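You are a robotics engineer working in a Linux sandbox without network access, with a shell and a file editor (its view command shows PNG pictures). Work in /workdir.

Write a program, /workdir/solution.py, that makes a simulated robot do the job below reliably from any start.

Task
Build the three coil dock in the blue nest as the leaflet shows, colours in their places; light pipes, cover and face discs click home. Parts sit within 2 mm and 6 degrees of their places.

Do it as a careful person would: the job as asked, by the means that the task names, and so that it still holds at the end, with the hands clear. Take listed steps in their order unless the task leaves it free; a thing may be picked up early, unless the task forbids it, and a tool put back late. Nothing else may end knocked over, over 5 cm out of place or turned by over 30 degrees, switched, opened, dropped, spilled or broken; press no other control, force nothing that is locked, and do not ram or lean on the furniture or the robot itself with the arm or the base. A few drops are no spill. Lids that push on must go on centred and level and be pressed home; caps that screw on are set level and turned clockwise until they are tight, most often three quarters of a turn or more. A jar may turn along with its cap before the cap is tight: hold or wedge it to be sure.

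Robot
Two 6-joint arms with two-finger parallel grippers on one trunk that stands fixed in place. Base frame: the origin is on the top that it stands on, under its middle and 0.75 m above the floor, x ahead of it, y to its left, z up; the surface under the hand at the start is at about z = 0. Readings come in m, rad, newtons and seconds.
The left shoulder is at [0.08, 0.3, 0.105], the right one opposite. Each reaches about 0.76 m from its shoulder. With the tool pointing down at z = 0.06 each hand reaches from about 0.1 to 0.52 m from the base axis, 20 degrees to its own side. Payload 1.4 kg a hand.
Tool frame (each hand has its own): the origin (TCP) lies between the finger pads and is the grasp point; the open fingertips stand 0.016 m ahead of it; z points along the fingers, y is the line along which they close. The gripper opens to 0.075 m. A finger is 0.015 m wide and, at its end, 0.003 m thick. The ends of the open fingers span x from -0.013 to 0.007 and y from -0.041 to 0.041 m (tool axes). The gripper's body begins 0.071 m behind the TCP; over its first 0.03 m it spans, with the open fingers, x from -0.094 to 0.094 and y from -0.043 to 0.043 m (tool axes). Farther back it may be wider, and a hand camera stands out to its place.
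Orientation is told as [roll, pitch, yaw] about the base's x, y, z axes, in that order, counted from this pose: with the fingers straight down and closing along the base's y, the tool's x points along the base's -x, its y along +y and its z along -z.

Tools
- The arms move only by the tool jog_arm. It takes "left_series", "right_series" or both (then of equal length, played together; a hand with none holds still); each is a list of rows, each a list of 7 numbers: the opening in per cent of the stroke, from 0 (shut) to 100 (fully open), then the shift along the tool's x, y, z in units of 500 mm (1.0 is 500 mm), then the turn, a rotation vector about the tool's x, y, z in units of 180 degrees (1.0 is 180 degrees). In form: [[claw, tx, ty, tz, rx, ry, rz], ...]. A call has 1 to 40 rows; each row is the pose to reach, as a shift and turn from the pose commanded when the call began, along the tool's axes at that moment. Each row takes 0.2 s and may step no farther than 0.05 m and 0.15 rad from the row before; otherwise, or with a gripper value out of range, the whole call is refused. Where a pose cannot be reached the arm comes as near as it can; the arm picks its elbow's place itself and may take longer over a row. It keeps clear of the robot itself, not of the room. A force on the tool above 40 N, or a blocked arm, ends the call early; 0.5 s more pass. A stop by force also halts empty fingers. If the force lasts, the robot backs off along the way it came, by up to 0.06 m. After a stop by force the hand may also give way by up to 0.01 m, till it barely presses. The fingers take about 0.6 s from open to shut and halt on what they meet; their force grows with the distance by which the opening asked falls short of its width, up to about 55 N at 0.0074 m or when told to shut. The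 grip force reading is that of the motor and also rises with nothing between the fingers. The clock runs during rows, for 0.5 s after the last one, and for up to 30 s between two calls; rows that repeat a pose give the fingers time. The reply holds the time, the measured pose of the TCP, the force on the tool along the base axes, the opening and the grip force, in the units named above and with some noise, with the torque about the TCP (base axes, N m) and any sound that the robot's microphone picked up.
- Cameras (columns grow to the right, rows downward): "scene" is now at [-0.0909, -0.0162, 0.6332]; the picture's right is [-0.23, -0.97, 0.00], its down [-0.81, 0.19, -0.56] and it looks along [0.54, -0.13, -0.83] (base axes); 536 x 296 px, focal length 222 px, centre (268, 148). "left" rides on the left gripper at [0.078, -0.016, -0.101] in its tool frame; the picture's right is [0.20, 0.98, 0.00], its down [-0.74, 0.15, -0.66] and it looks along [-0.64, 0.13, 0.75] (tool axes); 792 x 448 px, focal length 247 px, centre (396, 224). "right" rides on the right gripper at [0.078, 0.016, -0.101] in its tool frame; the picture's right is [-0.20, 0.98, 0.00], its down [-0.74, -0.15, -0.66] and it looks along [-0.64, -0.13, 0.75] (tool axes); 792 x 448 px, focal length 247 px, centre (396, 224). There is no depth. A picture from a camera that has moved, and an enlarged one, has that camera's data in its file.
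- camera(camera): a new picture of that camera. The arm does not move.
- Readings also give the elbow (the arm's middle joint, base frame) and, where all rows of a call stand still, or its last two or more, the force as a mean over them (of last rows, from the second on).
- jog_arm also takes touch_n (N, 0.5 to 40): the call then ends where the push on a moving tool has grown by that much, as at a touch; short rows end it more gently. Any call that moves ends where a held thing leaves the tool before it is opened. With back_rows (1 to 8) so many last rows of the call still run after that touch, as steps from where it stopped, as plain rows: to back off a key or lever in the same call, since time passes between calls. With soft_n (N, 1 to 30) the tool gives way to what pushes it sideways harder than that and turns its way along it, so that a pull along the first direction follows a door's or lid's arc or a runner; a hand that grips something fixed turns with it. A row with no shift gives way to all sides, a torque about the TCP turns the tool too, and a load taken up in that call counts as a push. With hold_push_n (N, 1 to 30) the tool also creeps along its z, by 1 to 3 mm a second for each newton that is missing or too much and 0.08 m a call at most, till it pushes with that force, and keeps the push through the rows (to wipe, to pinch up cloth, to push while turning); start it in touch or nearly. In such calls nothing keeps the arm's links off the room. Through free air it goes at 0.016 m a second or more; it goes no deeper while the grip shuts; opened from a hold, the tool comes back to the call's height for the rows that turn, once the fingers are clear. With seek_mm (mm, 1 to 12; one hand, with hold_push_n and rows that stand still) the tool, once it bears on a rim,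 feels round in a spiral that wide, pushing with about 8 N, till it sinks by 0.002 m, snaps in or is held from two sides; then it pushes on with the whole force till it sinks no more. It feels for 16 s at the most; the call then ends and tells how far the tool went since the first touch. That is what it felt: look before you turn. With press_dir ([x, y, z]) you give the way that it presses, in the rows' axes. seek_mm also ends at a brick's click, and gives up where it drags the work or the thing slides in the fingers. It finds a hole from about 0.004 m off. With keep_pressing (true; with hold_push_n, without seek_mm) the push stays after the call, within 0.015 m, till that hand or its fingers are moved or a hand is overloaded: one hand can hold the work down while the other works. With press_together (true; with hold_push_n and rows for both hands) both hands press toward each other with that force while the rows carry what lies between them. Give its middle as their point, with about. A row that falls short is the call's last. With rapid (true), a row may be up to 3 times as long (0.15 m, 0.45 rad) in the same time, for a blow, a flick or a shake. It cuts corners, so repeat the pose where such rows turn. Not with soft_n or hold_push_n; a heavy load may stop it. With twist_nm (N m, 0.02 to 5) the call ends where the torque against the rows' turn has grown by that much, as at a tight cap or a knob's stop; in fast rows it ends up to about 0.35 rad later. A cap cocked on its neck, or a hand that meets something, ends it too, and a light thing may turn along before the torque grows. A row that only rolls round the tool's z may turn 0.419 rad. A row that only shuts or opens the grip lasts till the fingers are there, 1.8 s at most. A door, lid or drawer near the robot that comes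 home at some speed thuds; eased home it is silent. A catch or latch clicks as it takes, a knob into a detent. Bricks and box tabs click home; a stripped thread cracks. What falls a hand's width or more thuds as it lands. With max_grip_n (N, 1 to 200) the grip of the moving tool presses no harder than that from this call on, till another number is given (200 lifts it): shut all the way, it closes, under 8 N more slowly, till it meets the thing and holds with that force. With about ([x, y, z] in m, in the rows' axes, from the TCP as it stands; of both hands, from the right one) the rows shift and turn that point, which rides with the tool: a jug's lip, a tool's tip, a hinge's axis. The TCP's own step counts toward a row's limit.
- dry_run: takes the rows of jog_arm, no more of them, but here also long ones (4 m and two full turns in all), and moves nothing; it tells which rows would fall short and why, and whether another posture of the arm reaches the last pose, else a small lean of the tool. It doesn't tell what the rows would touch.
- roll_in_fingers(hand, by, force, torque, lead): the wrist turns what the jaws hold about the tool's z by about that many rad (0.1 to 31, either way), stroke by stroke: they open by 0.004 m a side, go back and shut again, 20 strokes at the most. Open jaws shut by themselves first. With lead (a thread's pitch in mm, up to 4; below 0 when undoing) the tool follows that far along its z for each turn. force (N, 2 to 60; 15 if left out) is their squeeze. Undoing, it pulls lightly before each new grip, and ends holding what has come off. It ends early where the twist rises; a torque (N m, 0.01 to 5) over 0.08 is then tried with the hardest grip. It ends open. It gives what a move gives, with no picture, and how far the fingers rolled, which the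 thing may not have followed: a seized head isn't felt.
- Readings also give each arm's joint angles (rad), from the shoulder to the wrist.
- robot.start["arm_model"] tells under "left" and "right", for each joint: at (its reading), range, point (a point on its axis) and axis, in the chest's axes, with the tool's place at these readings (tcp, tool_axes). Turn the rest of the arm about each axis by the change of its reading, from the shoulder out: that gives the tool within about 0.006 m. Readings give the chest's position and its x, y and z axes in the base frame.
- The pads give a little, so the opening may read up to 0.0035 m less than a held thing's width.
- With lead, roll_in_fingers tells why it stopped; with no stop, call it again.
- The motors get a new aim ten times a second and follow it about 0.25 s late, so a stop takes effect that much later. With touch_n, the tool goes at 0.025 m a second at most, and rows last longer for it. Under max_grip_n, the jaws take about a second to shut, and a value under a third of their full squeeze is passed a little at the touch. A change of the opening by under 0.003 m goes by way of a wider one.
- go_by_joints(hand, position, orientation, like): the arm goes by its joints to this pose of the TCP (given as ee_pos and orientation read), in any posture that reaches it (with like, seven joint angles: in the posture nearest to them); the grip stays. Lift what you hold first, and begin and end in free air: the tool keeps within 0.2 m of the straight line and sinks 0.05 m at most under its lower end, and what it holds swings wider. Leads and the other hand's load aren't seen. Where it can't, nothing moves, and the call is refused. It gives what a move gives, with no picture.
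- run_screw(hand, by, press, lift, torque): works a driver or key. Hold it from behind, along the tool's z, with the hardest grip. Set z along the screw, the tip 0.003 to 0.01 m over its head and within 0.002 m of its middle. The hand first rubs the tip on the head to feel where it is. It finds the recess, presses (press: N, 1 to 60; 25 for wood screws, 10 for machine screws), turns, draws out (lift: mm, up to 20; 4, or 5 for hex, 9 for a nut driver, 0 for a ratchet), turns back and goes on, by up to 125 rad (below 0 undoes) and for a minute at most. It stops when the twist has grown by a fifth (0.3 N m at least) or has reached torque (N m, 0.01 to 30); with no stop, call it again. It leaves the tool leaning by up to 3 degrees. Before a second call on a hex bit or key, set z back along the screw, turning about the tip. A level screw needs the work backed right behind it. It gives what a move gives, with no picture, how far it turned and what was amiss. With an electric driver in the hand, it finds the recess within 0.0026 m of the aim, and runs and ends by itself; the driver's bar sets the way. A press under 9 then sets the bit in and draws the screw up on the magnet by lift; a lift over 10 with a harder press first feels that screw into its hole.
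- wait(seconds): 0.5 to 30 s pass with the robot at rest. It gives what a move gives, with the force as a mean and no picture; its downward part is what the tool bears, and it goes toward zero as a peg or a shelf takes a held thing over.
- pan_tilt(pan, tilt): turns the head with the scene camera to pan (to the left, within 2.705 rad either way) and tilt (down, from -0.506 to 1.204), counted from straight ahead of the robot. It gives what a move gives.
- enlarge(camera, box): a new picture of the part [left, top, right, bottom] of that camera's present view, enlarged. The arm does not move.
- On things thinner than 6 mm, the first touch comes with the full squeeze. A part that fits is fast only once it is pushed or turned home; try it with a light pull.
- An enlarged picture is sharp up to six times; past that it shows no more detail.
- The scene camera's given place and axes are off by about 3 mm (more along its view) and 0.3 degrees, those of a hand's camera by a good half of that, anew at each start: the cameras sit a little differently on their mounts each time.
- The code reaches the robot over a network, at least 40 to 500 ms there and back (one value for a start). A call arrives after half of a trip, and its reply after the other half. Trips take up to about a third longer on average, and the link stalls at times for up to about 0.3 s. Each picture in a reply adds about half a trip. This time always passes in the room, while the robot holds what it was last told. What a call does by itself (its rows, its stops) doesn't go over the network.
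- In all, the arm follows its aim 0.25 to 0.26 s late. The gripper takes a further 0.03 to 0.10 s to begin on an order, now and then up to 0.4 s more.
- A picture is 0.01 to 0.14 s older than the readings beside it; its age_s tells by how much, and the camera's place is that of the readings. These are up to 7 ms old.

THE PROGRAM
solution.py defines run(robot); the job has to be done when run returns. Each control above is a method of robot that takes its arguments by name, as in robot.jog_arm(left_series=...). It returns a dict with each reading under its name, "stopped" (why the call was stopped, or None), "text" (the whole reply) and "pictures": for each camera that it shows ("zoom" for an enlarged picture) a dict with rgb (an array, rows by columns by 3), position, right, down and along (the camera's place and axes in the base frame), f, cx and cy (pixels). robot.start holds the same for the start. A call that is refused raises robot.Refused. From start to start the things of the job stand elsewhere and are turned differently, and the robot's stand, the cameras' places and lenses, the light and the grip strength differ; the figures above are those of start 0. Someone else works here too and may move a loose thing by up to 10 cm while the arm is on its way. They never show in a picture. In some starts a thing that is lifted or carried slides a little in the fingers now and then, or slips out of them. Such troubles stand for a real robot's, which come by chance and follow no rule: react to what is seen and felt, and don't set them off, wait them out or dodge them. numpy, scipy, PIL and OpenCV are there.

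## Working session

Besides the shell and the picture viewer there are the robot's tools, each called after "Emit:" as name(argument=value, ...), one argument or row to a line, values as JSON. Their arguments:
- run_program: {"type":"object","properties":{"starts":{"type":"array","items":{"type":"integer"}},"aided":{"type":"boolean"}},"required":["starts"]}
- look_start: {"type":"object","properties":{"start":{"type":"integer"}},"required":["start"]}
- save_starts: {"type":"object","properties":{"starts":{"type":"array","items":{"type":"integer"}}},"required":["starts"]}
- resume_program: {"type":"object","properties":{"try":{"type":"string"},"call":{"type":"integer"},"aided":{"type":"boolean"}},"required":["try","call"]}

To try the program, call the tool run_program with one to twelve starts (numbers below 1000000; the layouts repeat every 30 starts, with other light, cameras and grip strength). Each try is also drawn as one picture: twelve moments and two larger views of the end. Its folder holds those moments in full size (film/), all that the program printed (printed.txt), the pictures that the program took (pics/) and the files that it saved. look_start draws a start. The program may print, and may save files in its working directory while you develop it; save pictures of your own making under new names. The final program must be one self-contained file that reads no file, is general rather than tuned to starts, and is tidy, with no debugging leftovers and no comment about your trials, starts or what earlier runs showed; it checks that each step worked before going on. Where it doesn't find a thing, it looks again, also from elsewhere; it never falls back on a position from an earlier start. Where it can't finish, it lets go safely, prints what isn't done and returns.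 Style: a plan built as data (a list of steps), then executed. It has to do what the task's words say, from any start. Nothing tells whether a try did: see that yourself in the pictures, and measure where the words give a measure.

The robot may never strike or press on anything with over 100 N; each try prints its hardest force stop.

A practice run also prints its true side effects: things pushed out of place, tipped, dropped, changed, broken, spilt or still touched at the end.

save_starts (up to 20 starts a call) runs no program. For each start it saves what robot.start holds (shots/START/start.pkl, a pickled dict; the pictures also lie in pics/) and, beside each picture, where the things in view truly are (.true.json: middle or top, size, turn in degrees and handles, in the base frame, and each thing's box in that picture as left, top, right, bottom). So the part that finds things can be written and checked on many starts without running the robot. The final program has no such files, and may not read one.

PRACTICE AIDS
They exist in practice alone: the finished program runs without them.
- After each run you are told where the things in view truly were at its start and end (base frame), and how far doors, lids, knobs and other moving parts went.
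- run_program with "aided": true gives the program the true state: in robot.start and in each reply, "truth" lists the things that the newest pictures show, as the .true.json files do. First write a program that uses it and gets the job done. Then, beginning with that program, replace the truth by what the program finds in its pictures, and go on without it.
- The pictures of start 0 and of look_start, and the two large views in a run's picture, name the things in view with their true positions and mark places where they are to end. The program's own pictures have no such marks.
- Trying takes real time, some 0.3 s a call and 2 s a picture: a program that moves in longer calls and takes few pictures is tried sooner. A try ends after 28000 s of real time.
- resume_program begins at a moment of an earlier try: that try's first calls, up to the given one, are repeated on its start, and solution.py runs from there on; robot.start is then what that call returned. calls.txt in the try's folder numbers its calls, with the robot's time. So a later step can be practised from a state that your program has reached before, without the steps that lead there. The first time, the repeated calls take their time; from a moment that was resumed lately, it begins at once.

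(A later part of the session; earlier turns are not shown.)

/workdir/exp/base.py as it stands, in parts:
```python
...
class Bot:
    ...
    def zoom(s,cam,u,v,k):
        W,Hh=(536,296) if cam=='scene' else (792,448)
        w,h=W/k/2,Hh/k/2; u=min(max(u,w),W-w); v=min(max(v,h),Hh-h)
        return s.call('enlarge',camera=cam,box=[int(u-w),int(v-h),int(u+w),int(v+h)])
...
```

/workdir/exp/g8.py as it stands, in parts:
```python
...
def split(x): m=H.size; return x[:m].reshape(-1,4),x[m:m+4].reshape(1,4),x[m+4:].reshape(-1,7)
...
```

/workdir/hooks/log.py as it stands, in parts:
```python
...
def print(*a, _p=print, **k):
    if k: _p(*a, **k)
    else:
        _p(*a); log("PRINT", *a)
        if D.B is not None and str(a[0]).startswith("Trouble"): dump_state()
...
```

Emit:
run_program(
  starts=[300,302,303,315,317,320,322,324,328,329],
)

```text
start 300: the program ran to its end; ended at 1174 s after 526 calls; force stops 0; side effects: none; picture: runs/042_start300/film.png
truly, at the start (base frame, m): dock floor middle [0.237, 0.04, 0.027], turned -170.0 degrees; green circuit board middle [0.335, 0.305, 0.018], turned -90.0 degrees; small fan middle [0.49, -0.266, 0.007], turned 81.0 degrees; finned heat sink middle [0.436, 0.02, 0.005], turned -46.0 degrees; ferrite disc middle [0.237, -0.255, 0.016], turned -90.0 degrees; blue rimmed coil middle [0.313, -0.33, 0.017], turned -90.0 degrees; finned heat sink middle [0.473, -0.457, 0.005], turned 108.0 degrees; ferrite disc middle [0.237, -0.33, 0.016], turned -90.0 degrees; yellow rimmed coil middle [0.313, -0.405, 0.017], turned -90.0 degrees; finned heat sink middle [0.405, -0.208, 0.005], turned 7.0 degrees; red rimmed coil middle [0.313, -0.255, 0.017], turned -90.0 degrees; light pipe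 middle [0.447, -0.066, 0.012], turned -143.0 degrees; white dock cover middle [0.444, 0.26, 0.017], turned -88.0 degrees; black face disc middle [0.27, -0.515, 0.005], turned -108.0 degrees; grey face disc middle [0.142, -0.109, 0.005], turned -3.0 degrees; pink face disc middle [0.171, -0.201, 0.005], turned 85.0 degrees
truly, at the end (base frame, m): dock floor middle [0.3, -0.02, 0.026], turned -90.0 degrees; green circuit board middle [0.3, -0.021, 0.026], turned -90.0 degrees; ferrite disc middle [0.3, -0.096, 0.035], turned 16.0 degrees; blue rimmed coil middle [0.3, 0.052, 0.038], turned -150.0 degrees; ferrite disc middle [0.3, -0.023, 0.035], turned 29.0 degrees; yellow rimmed coil middle [0.3, -0.022, 0.038], turned -15.0 degrees; red rimmed coil middle [0.3, -0.096, 0.038], turned -61.0 degrees; light pipe middle [0.3, -0.134, 0.036], turned 154.0 degrees; light pipe middle [0.3, 0.014, 0.036], turned -146.0 degrees; light pipe middle [0.3, -0.06, 0.036], turned -26.0 degrees; white dock cover middle [0.3, -0.02, 0.031], turned -90.0 degrees; black face disc middle [0.3, 0.052, 0.048], turned 27.0 degrees; grey face disc middle [0.3, -0.022, 0.048], turned 11.0 degrees; pink face disc middle [0.3, -0.096, 0.048], turned -170.0 degrees
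All parts are fitted.

start 302: the program ran to its end; ended at 1537 s after 640 calls; force stops 0; side effects: none; picture: runs/042_start302/film.png
truly, at the start (base frame, m): dock floor middle [0.189, 0.357, 0.027], turned 73.0 degrees; green circuit board middle [0.316, 0.407, 0.018], turned -91.0 degrees; small fan middle [0.518, -0.355, 0.007], turned -173.0 degrees; finned heat sink middle [0.522, -0.214, 0.005], turned -32.0 degrees; ferrite disc middle [0.237, -0.155, 0.016], turned -90.0 degrees; blue rimmed coil middle [0.313, -0.23, 0.017], turned -90.0 degrees; finned heat sink middle [0.471, 0.048, 0.005], turned 113.0 degrees; ferrite disc middle [0.237, -0.23, 0.016], turned -90.0 degrees; yellow rimmed coil middle [0.313, -0.305, 0.017], turned -90.0 degrees; finned heat sink middle [0.39, 0.108, 0.005], turned 7.0 degrees; ferrite disc middle [0.237, -0.305, 0.016], turned -90.0 degrees; red rimmed coil middle [0.313, -0.155, 0.017], turned -90.0 degrees; white dock cover middle [0.5, 0.494, 0.017], turned -91.0 degrees; black face disc middle [0.432, -0.08, 0.005], turned 21.0 degrees; grey face disc middle [0.151, -0.203, 0.005], turned 32.0 degrees; pink face disc middle [0.408, -0.462, 0.005], turned 160.0 degrees
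truly, at the end (base frame, m): dock floor middle [0.3, 0.08, 0.026], turned -90.0 degrees; green circuit board middle [0.299, 0.08, 0.026], turned -90.0 degrees; ferrite disc middle [0.299, 0.153, 0.035], turned 150.0 degrees; blue rimmed coil middle [0.299, 0.152, 0.038], turned -165.0 degrees; ferrite disc middle [0.299, 0.079, 0.035], turned 134.0 degrees; yellow rimmed coil middle [0.299, 0.079, 0.038], turned -30.0 degrees; ferrite disc middle [0.299, 0.004, 0.035], turned -16.0 degrees; red rimmed coil middle [0.299, 0.004, 0.038], turned -55.0 degrees; light pipe middle [0.299, 0.115, 0.036], turned 100.0 degrees; light pipe middle [0.299, 0.041, 0.036], turned -74.0 degrees; light pipe middle [0.299, -0.033, 0.036], turned -29.0 degrees; white dock cover middle [0.3, 0.08, 0.031], turned -90.0 degrees; black face disc middle [0.3, 0.152, 0.048], turned -144.0 degrees; grey face disc middle [0.3, 0.078, 0.048], turned 122.0 degrees; pink face disc middle [0.299, 0.004, 0.048], turned -110.0 degrees
Trouble: the fan is not where it was seen.
Trouble: the fingers did not close on the fan.
Trouble: the fingers did not close on the fan.
Trouble: the fingers did not close on the fan.
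All parts are fitted.

start 303: the program ran to its end; ended at 1302 s after 665 calls; force stops 0; side effects: none; picture: runs/042_start303/film.png
truly, at the start (base frame, m): dock floor middle [0.225, 0.195, 0.026], turned 87.0 degrees; green circuit board middle [0.307, 0.457, 0.018], turned -89.0 degrees; small fan middle [0.417, -0.328, 0.007], turned 52.0 degrees; finned heat sink middle [0.415, 0.104, 0.005], turned 119.0 degrees; ferrite disc middle [0.237, -0.105, 0.016], turned -90.0 degrees; blue rimmed coil middle [0.313, -0.18, 0.017], turned -90.0 degrees; finned heat sink middle [0.069, -0.103, 0.005], turned 4.0 degrees; ferrite disc middle [0.237, -0.18, 0.016], turned -90.0 degrees; yellow rimmed coil middle [0.313, -0.255, 0.017], turned -90.0 degrees; finned heat sink middle [0.478, -0.363, 0.005], turned -1.0 degrees; ferrite disc middle [0.237, -0.255, 0.016], turned -90.0 degrees; red rimmed coil middle [0.313, -0.105, 0.017], turned -90.0 degrees; light pipe middle [0.412, -0.067, 0.012], turned -4.0 degrees; light pipe middle [0.416, 0.325, 0.012], turned -171.0 degrees; light pipe middle [0.404, 0.16, 0.012], turned 4.0 degrees; white dock cover middle [0.526, 0.517, 0.017], turned -103.0 degrees
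truly, at the end (base frame, m): dock floor middle [0.3, 0.13, 0.026], turned -90.0 degrees; green circuit board middle [0.299, 0.13, 0.026], turned -90.0 degrees; ferrite disc middle [0.299, 0.203, 0.035], turned 150.0 degrees; blue rimmed coil middle [0.3, 0.202, 0.038], turned 127.0 degrees; finned heat sink middle [0.3, 0.129, 0.029], turned -48.0 degrees; ferrite disc middle [0.299, 0.128, 0.035], turned -180.0 degrees; yellow rimmed coil middle [0.299, 0.128, 0.038], turned 72.0 degrees; ferrite disc middle [0.299, 0.054, 0.035], turned 75.0 degrees; red rimmed coil middle [0.299, 0.055, 0.038], turned 30.0 degrees; light pipe middle [0.299, 0.017, 0.036], turned 175.0 degrees; light pipe middle [0.299, 0.165, 0.036], turned 160.0 degrees; light pipe middle [0.299, 0.091, 0.036], turned -26.0 degrees; white dock cover middle [0.3, 0.13, 0.031], turned -90.0 degrees; black face disc middle [0.3, 0.202, 0.048], turned -110.0 degrees; grey face disc middle [0.3, 0.128, 0.048], turned 163.0 degrees; pink face disc middle [0.3, 0.054, 0.048], turned -153.0 degrees
All parts are fitted.

start 315: the program ran to its end; ended at 1230 s after 599 calls; force stops 0; side effects: none; picture: runs/042_start315/film.png
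truly, at the start (base frame, m): dock floor middle [0.153, 0.53, 0.023], turned -109.0 degrees; green circuit board middle [0.335, 0.555, 0.018], turned -90.0 degrees; small fan middle [0.381, -0.231, 0.007], turned -3.0 degrees; finned heat sink middle [0.428, 0.24, 0.005], turned 64.0 degrees; ferrite disc middle [0.237, -0.005, 0.016], turned -90.0 degrees; blue rimmed coil middle [0.313, -0.08, 0.017], turned -90.0 degrees; finned heat sink middle [0.153, -0.029, 0.005], turned 3.0 degrees; ferrite disc middle [0.237, -0.08, 0.016], turned -90.0 degrees; yellow rimmed coil middle [0.313, -0.155, 0.017], turned -90.0 degrees; finned heat sink middle [0.428, 0.142, 0.005], turned 49.0 degrees; ferrite disc middle [0.237, -0.155, 0.016], turned -90.0 degrees; red rimmed coil middle [0.313, -0.005, 0.017], turned -90.0 degrees; light pipe middle [0.38, 0.264, 0.012], turned 24.0 degrees; white dock cover middle [0.545, 0.655, 0.017], turned 51.0 degrees; black face disc middle [0.177, -0.242, 0.005], turned 53.0 degrees; grey face disc middle [0.478, -0.031, 0.005], turned 137.0 degrees
truly, at the end (base frame, m): dock floor middle [0.3, 0.23, 0.026], turned -90.0 degrees; green circuit board middle [0.299, 0.23, 0.026], turned -90.0 degrees; ferrite disc middle [0.299, 0.302, 0.035], turned -109.0 degrees; blue rimmed coil middle [0.299, 0.302, 0.038], turned 15.0 degrees; ferrite disc middle [0.299, 0.228, 0.035], turned 14.0 degrees; yellow rimmed coil middle [0.299, 0.228, 0.038], turned 1.0 degrees; ferrite disc middle [0.299, 0.154, 0.035], turned 163.0 degrees; red rimmed coil middle [0.299, 0.154, 0.038], turned -74.0 degrees; light pipe middle [0.299, 0.191, 0.036], turned -6.0 degrees; light pipe middle [0.299, 0.117, 0.036], turned -17.0 degrees; light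 pipe middle [0.299, 0.265, 0.036], turned 74.0 degrees; white dock cover middle [0.3, 0.23, 0.031], turned -90.0 degrees; black face disc middle [0.3, 0.302, 0.048], turned -81.0 degrees; grey face disc middle [0.3, 0.228, 0.048], turned 77.0 degrees; pink face disc middle [0.299, 0.154, 0.048], turned -61.0 degrees
All parts are fitted.

start 317: the program ran to its end; ended at 1132 s after 608 calls; force stops 0; side effects: none; picture: runs/042_start317/film.png
truly, at the start (base frame, m): dock floor middle [0.17, 0.03, 0.023], turned 125.0 degrees; green circuit board middle [0.335, 0.155, 0.018], turned -90.0 degrees; small fan middle [0.402, -0.205, 0.007], turned 180.0 degrees; finned heat sink middle [0.151, -0.181, 0.005], turned 131.0 degrees; ferrite disc middle [0.237, -0.405, 0.016], turned -90.0 degrees; blue rimmed coil middle [0.313, -0.48, 0.017], turned -90.0 degrees; finned heat sink middle [0.202, -0.31, 0.005], turned 23.0 degrees; ferrite disc middle [0.237, -0.48, 0.016], turned -90.0 degrees; yellow rimmed coil middle [0.313, -0.555, 0.017], turned -90.0 degrees; finned heat sink middle [0.446, -0.705, 0.005], turned 174.0 degrees; ferrite disc middle [0.237, -0.555, 0.016], turned -90.0 degrees; red rimmed coil middle [0.313, -0.405, 0.017], turned -90.0 degrees; light pipe middle [0.467, -0.222, 0.012], turned -130.0 degrees; white dock cover middle [0.545, 0.191, 0.017], turned 26.0 degrees; black face disc middle [0.105, -0.53, 0.005], turned -148.0 degrees; grey face disc middle [0.493, -0.609, 0.005], turned 135.0 degrees
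truly, at the end (base frame, m): dock floor middle [0.3, -0.17, 0.026], turned -90.0 degrees; green circuit board middle [0.3, -0.17, 0.026], turned -90.0 degrees; blue rimmed coil middle [0.299, -0.098, 0.038], turned -1.0 degrees; ferrite disc middle [0.299, -0.098, 0.035], turned 31.0 degrees; yellow rimmed coil middle [0.3, -0.172, 0.038], turned -15.0 degrees; finned heat sink middle [0.3, -0.246, 0.029], turned -93.0 degrees; ferrite disc middle [0.3, -0.172, 0.035], turned 29.0 degrees; red rimmed coil middle [0.3, -0.246, 0.038], turned -45.0 degrees; light pipe middle [0.3, -0.283, 0.036], turned 125.0 degrees; light pipe middle [0.3, -0.209, 0.036], turned 141.0 degrees; light pipe middle [0.3, -0.135, 0.036], turned -14.0 degrees; white dock cover middle [0.3, -0.17, 0.031], turned -90.0 degrees; black face disc middle [0.3, -0.098, 0.048], turned 17.0 degrees; grey face disc middle [0.3, -0.172, 0.048], turned -65.0 degrees; pink face disc middle [0.3, -0.246, 0.048], turned -133.0 degrees
Trouble: the fingers did not close on the grey face disc.
Trouble: the fingers did not close on the grey face disc.
Trouble: the fingers did not close on the pink face disc.
All parts are fitted.

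start 320: the program ran to its end; ended at 1231 s after 598 calls; force stops 0; side effects: none; picture: runs/042_start320/film.png
truly, at the start (base frame, m): dock floor middle [0.17, 0.138, 0.016], turned -83.0 degrees; green circuit board middle [0.335, 0.255, 0.018], turned -90.0 degrees; small fan middle [0.508, -0.383, 0.007], turned -130.0 degrees; finned heat sink middle [0.389, -0.537, 0.005], turned 168.0 degrees; ferrite disc middle [0.237, -0.305, 0.016], turned -90.0 degrees; blue rimmed coil middle [0.313, -0.38, 0.017], turned -90.0 degrees; finned heat sink middle [0.178, -0.171, 0.005], turned 132.0 degrees; ferrite disc middle [0.237, -0.38, 0.016], turned -90.0 degrees; yellow rimmed coil middle [0.313, -0.455, 0.017], turned -90.0 degrees; finned heat sink middle [0.523, -0.298, 0.005], turned 124.0 degrees; red rimmed coil middle [0.313, -0.305, 0.017], turned -90.0 degrees; light pipe middle [0.416, -0.028, 0.012], turned -27.0 degrees; light pipe middle [0.389, -0.147, 0.012], turned 130.0 degrees; light pipe middle [0.466, -0.373, 0.012], turned -119.0 degrees; white dock cover middle [0.526, 0.318, 0.017], turned 50.0 degrees; black face disc middle [0.23, -0.582, 0.005], turned -164.0 degrees
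truly, at the end (base frame, m): dock floor middle [0.3, -0.07, 0.026], turned -90.0 degrees; green circuit board middle [0.301, -0.07, 0.026], turned -90.0 degrees; ferrite disc middle [0.301, -0.146, 0.035], turned 30.0 degrees; blue rimmed coil middle [0.301, 0.002, 0.038], turned 46.0 degrees; ferrite disc middle [0.301, -0.072, 0.035], turned 45.0 degrees; yellow rimmed coil middle [0.301, -0.072, 0.038], turned -15.0 degrees; ferrite disc middle [0.301, 0.002, 0.035], turned 62.0 degrees; red rimmed coil middle [0.301, -0.146, 0.038], turned -60.0 degrees; light pipe middle [0.301, -0.183, 0.036], turned -146.0 degrees; light pipe middle [0.301, -0.035, 0.036], turned 146.0 degrees; light pipe middle [0.301, -0.109, 0.036], turned 31.0 degrees; white dock cover middle [0.3, -0.07, 0.031], turned -90.0 degrees; black face disc middle [0.301, 0.002, 0.048], turned -44.0 degrees; grey face disc middle [0.3, -0.072, 0.048], turned -24.0 degrees; pink face disc middle [0.3, -0.146, 0.048], turned 161.0 degrees
Trouble: the dock is not seen clearly.
Trouble: the right arm was stopped: stopped in row 24 (right hand): the held thing left the tool; the commanded pose is now the measured one.
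All parts are fitted.

start 322: the program ran to its end; ended at 1329 s after 598 calls; force stops 0; side effects: none; picture: runs/042_start322/film.png
truly, at the start (base frame, m): dock floor middle [0.223, 0.256, 0.028], turned 93.0 degrees; green circuit board middle [0.315, 0.153, 0.018], turned -90.0 degrees; small fan middle [0.308, -0.627, 0.007], turned 36.0 degrees; finned heat sink middle [0.375, -0.363, 0.005], turned 17.0 degrees; ferrite disc middle [0.237, -0.405, 0.016], turned -90.0 degrees; blue rimmed coil middle [0.313, -0.48, 0.017], turned -90.0 degrees; finned heat sink middle [0.379, -0.629, 0.005], turned 9.0 degrees; ferrite disc middle [0.237, -0.48, 0.016], turned -90.0 degrees; yellow rimmed coil middle [0.313, -0.555, 0.017], turned -90.0 degrees; finned heat sink middle [0.067, -0.477, 0.005], turned 135.0 degrees; ferrite disc middle [0.237, -0.555, 0.016], turned -90.0 degrees; red rimmed coil middle [0.313, -0.405, 0.017], turned -90.0 degrees; light pipe middle [0.529, 0.1, 0.012], turned 173.0 degrees; light pipe middle [0.173, -0.236, 0.012], turned 71.0 degrees; white dock cover middle [0.43, 0.127, 0.017], turned 94.0 degrees; black face disc middle [0.401, -0.21, 0.005], turned -77.0 degrees
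truly, at the end (base frame, m): dock floor middle [0.3, -0.17, 0.026], turned -90.0 degrees; green circuit board middle [0.3, -0.17, 0.026], turned -90.0 degrees; light pipe middle [0.3, -0.209, 0.036], turned 70.0 degrees; light pipe middle [0.299, -0.283, 0.036], turned 100.0 degrees; white dock cover middle [0.3, -0.17, 0.031], turned -90.0 degrees; black face disc middle [0.301, -0.098, 0.048], turned -2.0 degrees; grey face disc middle [0.3, -0.172, 0.048], turned -74.0 degrees; pink face disc middle [0.3, -0.246, 0.048], turned -74.0 degrees
Trouble: the heat sink has moved.
All parts are fitted.

start 324: the program ran to its end; ended at 1399 s after 623 calls; force stops 0; side effects: none; picture: runs/042_start324/film.png
truly, at the start (base frame, m): dock floor middle [0.16, 0.552, 0.024], turned 125.0 degrees; green circuit board middle [0.335, 0.555, 0.018], turned -90.0 degrees; small fan middle [0.457, -0.204, 0.007], turned -91.0 degrees; finned heat sink middle [0.095, 0.056, 0.005], turned -83.0 degrees; ferrite disc middle [0.237, -0.005, 0.016], turned -90.0 degrees; blue rimmed coil middle [0.313, -0.08, 0.017], turned -90.0 degrees; finned heat sink middle [0.451, 0.248, 0.005], turned 129.0 degrees; ferrite disc middle [0.237, -0.08, 0.016], turned -90.0 degrees; yellow rimmed coil middle [0.313, -0.155, 0.017], turned -90.0 degrees; finned heat sink middle [0.462, -0.119, 0.005], turned 51.0 degrees; ferrite disc middle [0.237, -0.155, 0.016], turned -90.0 degrees; red rimmed coil middle [0.313, -0.005, 0.017], turned -90.0 degrees; light pipe middle [0.389, 0.259, 0.012], turned 28.0 degrees; white dock cover middle [0.439, 0.438, 0.017], turned 82.0 degrees; black face disc middle [0.485, 0.004, 0.005], turned -178.0 degrees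; grey face disc middle [0.354, -0.291, 0.005], turned 105.0 degrees
truly, at the end (base frame, m): dock floor middle [0.3, 0.23, 0.026], turned -90.0 degrees; green circuit board middle [0.3, 0.23, 0.026], turned -90.0 degrees; blue rimmed coil middle [0.299, 0.302, 0.038], turned 134.0 degrees; ferrite disc middle [0.299, 0.228, 0.035], turned 14.0 degrees; yellow rimmed coil middle [0.299, 0.228, 0.038], turned -162.0 degrees; ferrite disc middle [0.299, 0.155, 0.035], turned 165.0 degrees; red rimmed coil middle [0.299, 0.154, 0.038], turned -74.0 degrees; light pipe middle [0.299, 0.191, 0.036], turned 21.0 degrees; light pipe middle [0.3, 0.265, 0.036], turned 13.0 degrees; light pipe middle [0.299, 0.117, 0.036], turned -29.0 degrees; white dock cover middle [0.3, 0.23, 0.031], turned -90.0 degrees; black face disc middle [0.3, 0.302, 0.048], turned -118.0 degrees; grey face disc middle [0.3, 0.228, 0.048], turned 105.0 degrees; pink face disc middle [0.299, 0.154, 0.048], turned -116.0 degrees
Trouble: the heat sink is not where it was seen.
Trouble: the left arm was stopped: stopped in row 10 (left hand): the held thing left the tool; the commanded pose is now the measured one.
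All parts are fitted.

start 328: the program ran to its end; ended at 1236 s after 576 calls; force stops 0; side effects: none; picture: runs/042_start328/film.png
truly, at the start (base frame, m): dock floor middle [0.227, 0.107, 0.026], turned -37.0 degrees; green circuit board middle [0.335, 0.355, 0.018], turned -90.0 degrees; small fan middle [0.502, -0.39, 0.007], turned 4.0 degrees; finned heat sink middle [0.197, -0.105, 0.005], turned 153.0 degrees; ferrite disc middle [0.237, -0.205, 0.016], turned -90.0 degrees; blue rimmed coil middle [0.313, -0.28, 0.017], turned -90.0 degrees; finned heat sink middle [0.398, -0.022, 0.005], turned -170.0 degrees; ferrite disc middle [0.237, -0.28, 0.016], turned -90.0 degrees; yellow rimmed coil middle [0.313, -0.355, 0.017], turned -90.0 degrees; finned heat sink middle [0.381, -0.423, 0.005], turned -168.0 degrees; ferrite disc middle [0.237, -0.355, 0.016], turned -90.0 degrees; red rimmed coil middle [0.313, -0.205, 0.017], turned -90.0 degrees; light pipe middle [0.45, -0.127, 0.012], turned -78.0 degrees; light pipe middle [0.458, 0.209, 0.012], turned 56.0 degrees; light pipe middle [0.394, 0.116, 0.012], turned -24.0 degrees; white dock cover middle [0.439, 0.39, 0.017], turned -84.0 degrees
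truly, at the end (base frame, m): dock floor middle [0.3, 0.03, 0.026], turned -90.0 degrees; green circuit board middle [0.299, 0.03, 0.026], turned -90.0 degrees; ferrite disc middle [0.3, 0.102, 0.035], turned -133.0 degrees; blue rimmed coil middle [0.3, 0.102, 0.038], turned -149.0 degrees; ferrite disc middle [0.3, 0.028, 0.035], turned 75.0 degrees; yellow rimmed coil middle [0.3, 0.028, 0.038], turned -16.0 degrees; finned heat sink middle [0.299, 0.028, 0.029], turned -84.0 degrees; ferrite disc middle [0.3, -0.046, 0.035], turned 44.0 degrees; red rimmed coil middle [0.3, -0.046, 0.038], turned -61.0 degrees; light pipe middle [0.299, -0.083, 0.036], turned -153.0 degrees; light pipe middle [0.299, -0.009, 0.036], turned 24.0 degrees; light pipe middle [0.299, 0.065, 0.036], turned -128.0 degrees; white dock cover middle [0.3, 0.03, 0.031], turned -90.0 degrees; black face disc middle [0.3, 0.102, 0.048], turned 37.0 degrees; grey face disc middle [0.3, 0.028, 0.048], turned -23.0 degrees; pink face disc middle [0.3, -0.046, 0.048], turned -16.0 degrees
All parts are fitted.

start 329: the program ran to its end; ended at 1097 s after 558 calls; force stops 0; side effects: none; picture: runs/042_start329/film.png
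truly, at the start (base frame, m): dock floor middle [0.155, 0.144, 0.023], turned -7.0 degrees; green circuit board middle [0.335, 0.355, 0.018], turned -90.0 degrees; small fan middle [0.459, -0.438, 0.007], turned 38.0 degrees; finned heat sink middle [0.225, -0.082, 0.005], turned 50.0 degrees; ferrite disc middle [0.237, -0.205, 0.016], turned -90.0 degrees; blue rimmed coil middle [0.313, -0.28, 0.017], turned -90.0 degrees; finned heat sink middle [0.409, -0.502, 0.005], turned 70.0 degrees; ferrite disc middle [0.237, -0.281, 0.016], turned -91.0 degrees; yellow rimmed coil middle [0.313, -0.355, 0.017], turned -90.0 degrees; finned heat sink middle [0.433, -0.067, 0.005], turned -54.0 degrees; ferrite disc middle [0.237, -0.355, 0.016], turned -90.0 degrees; red rimmed coil middle [0.313, -0.205, 0.017], turned -90.0 degrees; light pipe middle [0.408, 0.203, 0.012], turned -125.0 degrees; light pipe middle [0.397, 0.169, 0.012], turned 112.0 degrees; light pipe middle [0.482, -0.172, 0.012], turned -166.0 degrees; white dock cover middle [0.426, 0.401, 0.017], turned -90.0 degrees
truly, at the end (base frame, m): dock floor middle [0.3, 0.03, 0.026], turned -90.0 degrees; green circuit board middle [0.299, 0.031, 0.026], turned -90.0 degrees; blue rimmed coil middle [0.3, 0.102, 0.038], turned -146.0 degrees; ferrite disc middle [0.3, -0.046, 0.035], turned -86.0 degrees; yellow rimmed coil middle [0.299, 0.028, 0.038], turned -11.0 degrees; ferrite disc middle [0.299, 0.028, 0.035], turned 105.0 degrees; red rimmed coil middle [0.3, -0.046, 0.038], turned -60.0 degrees; light pipe middle [0.299, 0.066, 0.036], turned -154.0 degrees; light pipe middle [0.299, -0.008, 0.036], turned 158.0 degrees; light pipe middle [0.299, -0.082, 0.036], turned -31.0 degrees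; white dock cover middle [0.3, 0.03, 0.031], turned -90.0 degrees; black face disc middle [0.3, 0.102, 0.048], turned 118.0 degrees; grey face disc middle [0.3, 0.028, 0.048], turned -119.0 degrees; pink face disc middle [0.3, -0.046, 0.048], turned 171.0 degrees
All parts are fitted.
```

```bash
cd /workdir; md5sum solution.py; ls runs/042_start322 runs/042_start322/film; ls runs/042_start322/pics | wc -l; for s in 302 317 320 322 324; do echo == $s; cat runs/042_start$s/printed.txt; done; head -5 runs/042_start322/calls.txt
```

```text
7235ea12be25f39b7f02385e6fba7e84  solution.py
runs/042_start322:
calls.txt
film
film.png
pics
printed.txt
solution.py

runs/042_start322/film:
00_0s.png
01_56s.png
02_120s.png
03_168s.png
04_218s.png
05_325s.png
06_401s.png
07_575s.png
08_713s.png
09_888s.png
10_1233s.png
11_1329s.png
526
== 302
Trouble: the fan is not where it was seen.
Trouble: the fingers did not close on the fan.
Trouble: the fingers did not close on the fan.
Trouble: the fingers did not close on the fan.
All parts are fitted.
== 317
Trouble: the fingers did not close on the grey face disc.
Trouble: the fingers did not close on the grey face disc.
Trouble: the fingers did not close on the pink face disc.
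All parts are fitted.
== 320
Trouble: the dock is not seen clearly.
Trouble: the right arm was stopped: stopped in row 24 (right hand): the held thing left the tool; the commanded pose is now the measured one.
All parts are fitted.
== 322
Trouble: the heat sink has moved.
All parts are fitted.
== 324
Trouble: the heat sink is not where it was seen.
Trouble: the left arm was stopped: stopped in row 10 (left hand): the held thing left the tool; the commanded pose is now the measured one.
All parts are fitted.
1 1.1 s jog_arm
2 1.3 s enlarge
3 2.7 s jog_arm
4 2.9 s enlarge
5 4.2 s go_by_joints
```

View /workdir/runs/042_start322/film.png

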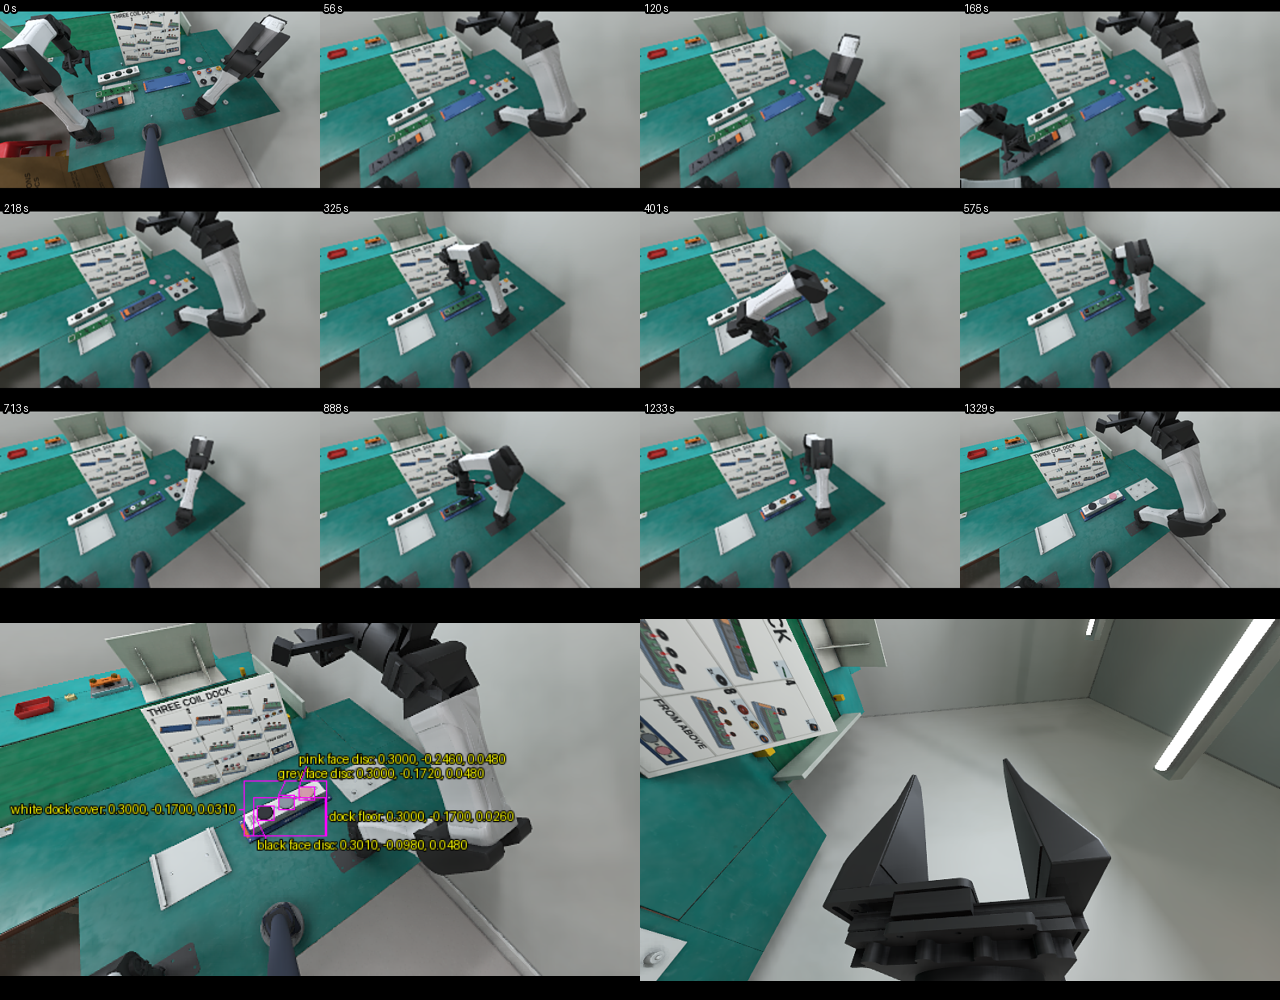

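```bash
cd /workdir && ls runs/042_start322/pics | head -8; cat runs/042_start322/pics/$(ls runs/042_start322/pics | grep json | sed -n 100p); echo; for s in 300 302 303 315 317 320 322 324 328 329; do echo $s $(ls runs/042_start$s/pics | grep -c png) $(ls runs/042_start$s/film | tr '\n' ' '); done; grep -v "enlarge\|jog_arm$" runs/042_start302/calls.txt | head -40
```

```text
000_left.json
000_left.png
000_right.json
000_right.png
000_scene.json
000_scene.png
002_zoom.json
002_zoom.png
{"position": [0.4092, 0.1106, 0.13], "right": [0.0752, 0.9925, -0.0966], "down": [0.42, 0.0563, 0.9058], "along": [0.9044, -0.1086, -0.4127], "f": 1484.4, "cx": 420.0, "cy": 428.0, "age_s": 0.109}
300 229 00_0s.png 01_69s.png 02_99s.png 03_158s.png 04_211s.png 05_299s.png 06_377s.png 07_518s.png 08_642s.png 09_894s.png 10_1050s.png 11_1174s.png
302 268 00_0s.png 01_60s.png 02_103s.png 03_156s.png 04_230s.png 05_337s.png 06_538s.png 07_747s.png 08_978s.png 09_1146s.png 10_1344s.png 11_1537s.png
303 289 00_0s.png 01_57s.png 02_101s.png 03_154s.png 04_222s.png 05_323s.png 06_463s.png 07_637s.png 08_882s.png 09_1038s.png 10_1184s.png 11_1302s.png
315 265 00_0s.png 01_67s.png 02_98s.png 03_149s.png 04_219s.png 05_313s.png 06_391s.png 07_538s.png 08_741s.png 09_974s.png 10_1081s.png 11_1230s.png
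317 254 00_0s.png 01_61s.png 02_91s.png 03_146s.png 04_188s.png 05_276s.png 06_342s.png 07_489s.png 08_614s.png 09_866s.png 10_1013s.png 11_1132s.png
320 259 00_0s.png 01_67s.png 02_102s.png 03_154s.png 04_223s.png 05_286s.png 06_404s.png 07_509s.png 08_717s.png 09_988s.png 10_1097s.png 11_1231s.png
322 263 00_0s.png 01_56s.png 02_120s.png 03_168s.png 04_218s.png 05_325s.png 06_401s.png 07_575s.png 08_713s.png 09_888s.png 10_1233s.png 11_1329s.png
324 259 00_0s.png 01_63s.png 02_115s.png 03_148s.png 04_221s.png 05_338s.png 06_478s.png 07_660s.png 08_902s.png 09_1056s.png 10_1240s.png 11_1399s.png
328 251 00_0s.png 01_54s.png 02_103s.png 03_133s.png 04_202s.png 05_288s.png 06_417s.png 07_586s.png 08_803s.png 09_944s.png 10_1105s.png 11_1236s.png
329 239 00_0s.png 01_59s.png 02_89s.png 03_129s.png 04_171s.png 05_252s.png 06_320s.png 07_459s.png 08_579s.png 09_814s.png 10_965s.png 11_1097s.png
5 5.3 s go_by_joints
8 16.9 s go_by_joints
11 28.9 s pan_tilt
12 29.4 s camera
24 60.3 s pan_tilt
25 60.8 s camera
39 80.4 s camera
43 95.7 s camera
54 135.9 s camera
56 138.9 s camera
58 141.3 s camera
60 143.7 s camera
62 146.1 s camera
64 148.7 s camera
68 156.2 s camera
77 179.4 s camera
87 205.2 s camera
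89 210.1 s camera
91 213.2 s camera
93 217.6 s camera
95 221.7 s camera
105 255.2 s camera
109 268.0 s wait
127 306.0 s wait
138 333.4 s wait
149 358.1 s wait
527 1260.6 s camera
540 1293.6 s camera
542 1299.1 s camera
544 1302.3 s camera
546 1306.5 s camera
548 1309.0 s camera
550 1312.7 s camera
637 1520.5 s wait
```

```bash
cd /workdir && cat > /tmp/stage.py <<'E'
import sys,glob,json,cv2,numpy as np
NY={300:-.02,302:.08,303:.13,315:.23,317:-.17,320:-.07,322:-.17,324:.23,328:.03,329:.03}
def load(p):
    c=json.load(open(p)); im=cv2.imread(p[:-4]+'png'); return c,im
def proj(c,P):
    d=P-np.array(c['position']); z=d@np.array(c['along'])
    return np.stack([c['cx']+c['f']*(d@np.array(c['right']))/z,c['cy']+c['f']*(d@np.array(c['down']))/z],-1),z
rows=[]
for s,ny in NY.items():
    cand=[]
    for p in sorted(glob.glob(f'runs/042_start{s}/pics/*zoom.json')):
        c=json.load(open(p))
        P=np.array([[.3,ny+y,.035] for y in (.072,-.002,-.076)])
        uv,z=proj(c,P)
        if (z<.05).any() or (z>.4).any(): continue
        im=cv2.imread(p[:-4]+'png'); h,w=im.shape[:2]
        if ((uv<0)|(uv>(w,h))).any(): continue
        X,Y=np.meshgrid(np.linspace(.36,.24,200),np.linspace(ny+.165,ny-.165,550),indexing='ij')
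        uv,z=proj(c,np.stack([X,Y,0*X+.034],-1))
        r=cv2.remap(im,uv[...,0].astype('f4'),uv[...,1].astype('f4'),cv2.INTER_AREA)
        hsv=cv2.cvtColor(r,cv2.COLOR_BGR2HSV).astype(int)
        wh=(hsv[...,1]<50)&(hsv[...,2]>140); og=(hsv[...,0]<22)&(hsv[...,1]>90)&(hsv[...,2]>90); gr=(hsv[...,0]>45)&(hsv[...,0]<76)&(hsv[...,1]>90)
        box=[np.s_[55:145,int((.165-y)/.0006)-45:int((.165-y)/.0006)+45] for y in (.072,-.002,-.076)]
        green=gr[60:140,80:480].mean()
        cand.append((int(p.split('/')[-1][:3]),min(wh[b].mean() for b in box)*(green>.06),min(og[b].mean() for b in box)*(green>.03),r))
    a=max(cand,key=lambda k:k[1]); b=max(cand,key=lambda k:k[2])
    for k in (a,b): cv2.putText(k[3],f'{s} #{k[0]}',(3,16),0,.55,(0,255,255),2)
    rows.append(np.hstack([a[3],b[3]]))
cv2.imwrite('/tmp/stageA.png',np.vstack(rows[:5])); cv2.imwrite('/tmp/stageB.png',np.vstack(rows[5:]))
E
python /tmp/stage.py
```

```text
(no output)
```

View /tmp/stageA.png

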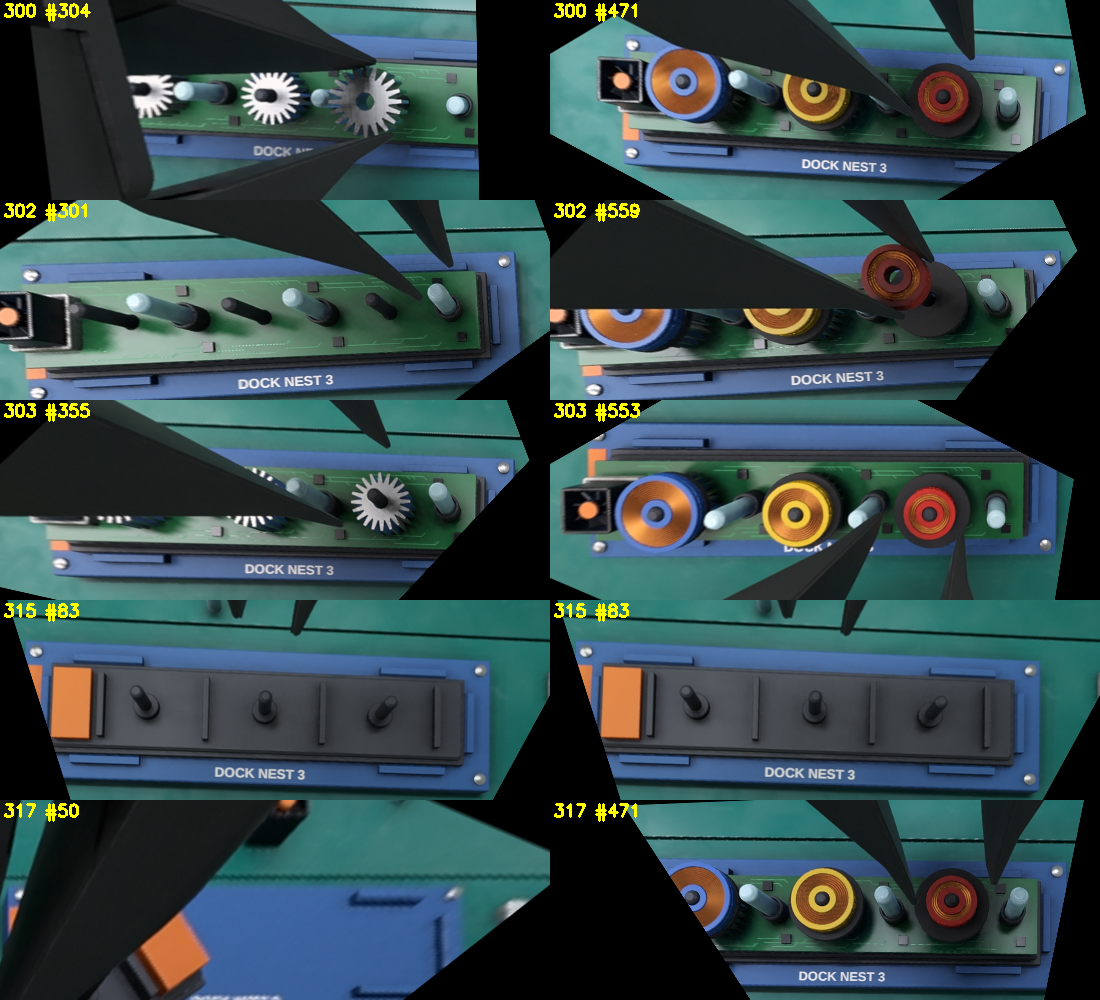

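View /tmp/stageB.png

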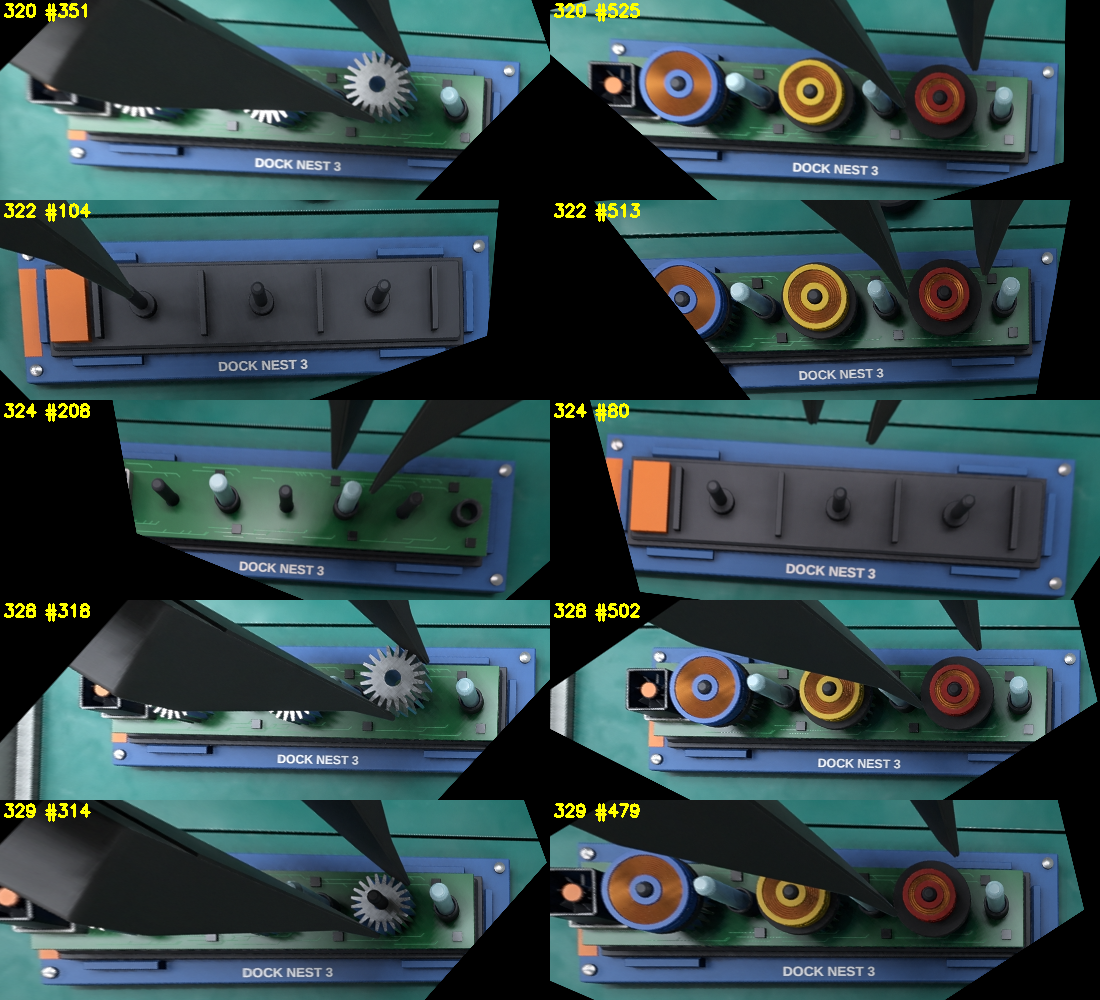

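```bash
cd /workdir && cat > /tmp/stage2.py <<'E'
import sys,glob,json,cv2,numpy as np
NY={300:-.02,302:.08,303:.13,315:.23,317:-.17,320:-.07,322:-.17,324:.23,328:.03,329:.03}
def proj(c,P):
    d=P-np.array(c['position']); z=d@np.array(c['along'])
    return np.stack([c['cx']+c['f']*(d@np.array(c['right']))/z,c['cy']+c['f']*(d@np.array(c['down']))/z],-1),z
tiles=[]
for s,ny in NY.items():
    best=None
    for p in sorted(glob.glob(f'runs/042_start{s}/pics/*zoom.json')):
        c=json.load(open(p))
        uv,z=proj(c,np.array([[.3+x,ny+y,.035] for y in (.13,.06) for x in (-.015,.015)]))
        if (z<.05).any() or (z>.4).any(): continue
        im=cv2.imread(p[:-4]+'png'); h,w=im.shape[:2]
        if ((uv<0)|(uv>(w,h))).any(): continue
        X,Y=np.meshgrid(np.linspace(.35,.25,200),np.linspace(ny+.16,ny+.035,250),indexing='ij')
        uv,z=proj(c,np.stack([X,Y,0*X+.034],-1))
        r=cv2.remap(im,uv[...,0].astype('f4'),uv[...,1].astype('f4'),cv2.INTER_AREA)
        hsv=cv2.cvtColor(r,cv2.COLOR_BGR2HSV).astype(int)
        og=(hsv[...,0]<22)&(hsv[...,1]>90)&(hsv[...,2]>90)
        sc=min(og[60:140,135:215].mean()/.3,1)*min(og[75:125,65:120].mean()/.04,1)*((hsv[...,1]<40)&(hsv[...,2]>150)).mean().__lt__(.1)
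        if best is None or sc>=best[0]*.97 and sc>0.3 or sc>best[0]: best=(sc,int(p.split('/')[-1][:3]),r)
    cv2.putText(best[2],f'{s} #{best[1]}',(3,16),0,.55,(0,255,255),2); tiles.append(best[2])
cv2.imwrite('/tmp/fans.png',np.vstack([np.hstack(tiles[:5]),np.hstack(tiles[5:])]))
def sheet(s,lo,hi,out,n=6):
    ps=[p for p in sorted(glob.glob(f'runs/042_start{s}/pics/*.png')) if lo<=int(p.split('/')[-1][:3])<=hi]
    t=[]
    for p in ps:
        im=cv2.imread(p); k=210/max(im.shape[:2]); im=cv2.resize(im,None,fx=k,fy=k,interpolation=cv2.INTER_AREA)
        c=np.zeros((210,210,3),'u1'); c[:im.shape[0],:im.shape[1]]=im[:210,:210]; cv2.putText(c,p.split('/')[-1][:3],(3,16),0,.55,(0,255,255),2); t.append(c)
    t+= [0*t[0]]*(-len(t)%n)
    cv2.imwrite(out,np.vstack([np.hstack(t[i:i+n]) for i in range(0,len(t),n)]))
sheet(302,98,172,'/tmp/s302.png')
w=[int(l.split()[0]) for l in open('runs/042_start317/calls.txt') if 'wait' in l]; print(w)
sheet(317,w[0]-8,w[1]+14,'/tmp/s317.png')
for s in (320,324): print(s,[l.strip() for l in open(f'runs/042_start{s}/calls.txt') if 'wait' in l])
E
python /tmp/stage2.py
```

```text
[513, 525, 570, 605]
320 ['125 258.1 s wait', '266 554.0 s wait', '595 1217.2 s wait']
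324 ['209 454.7 s wait', '579 1309.3 s wait', '621 1387.7 s wait']
```

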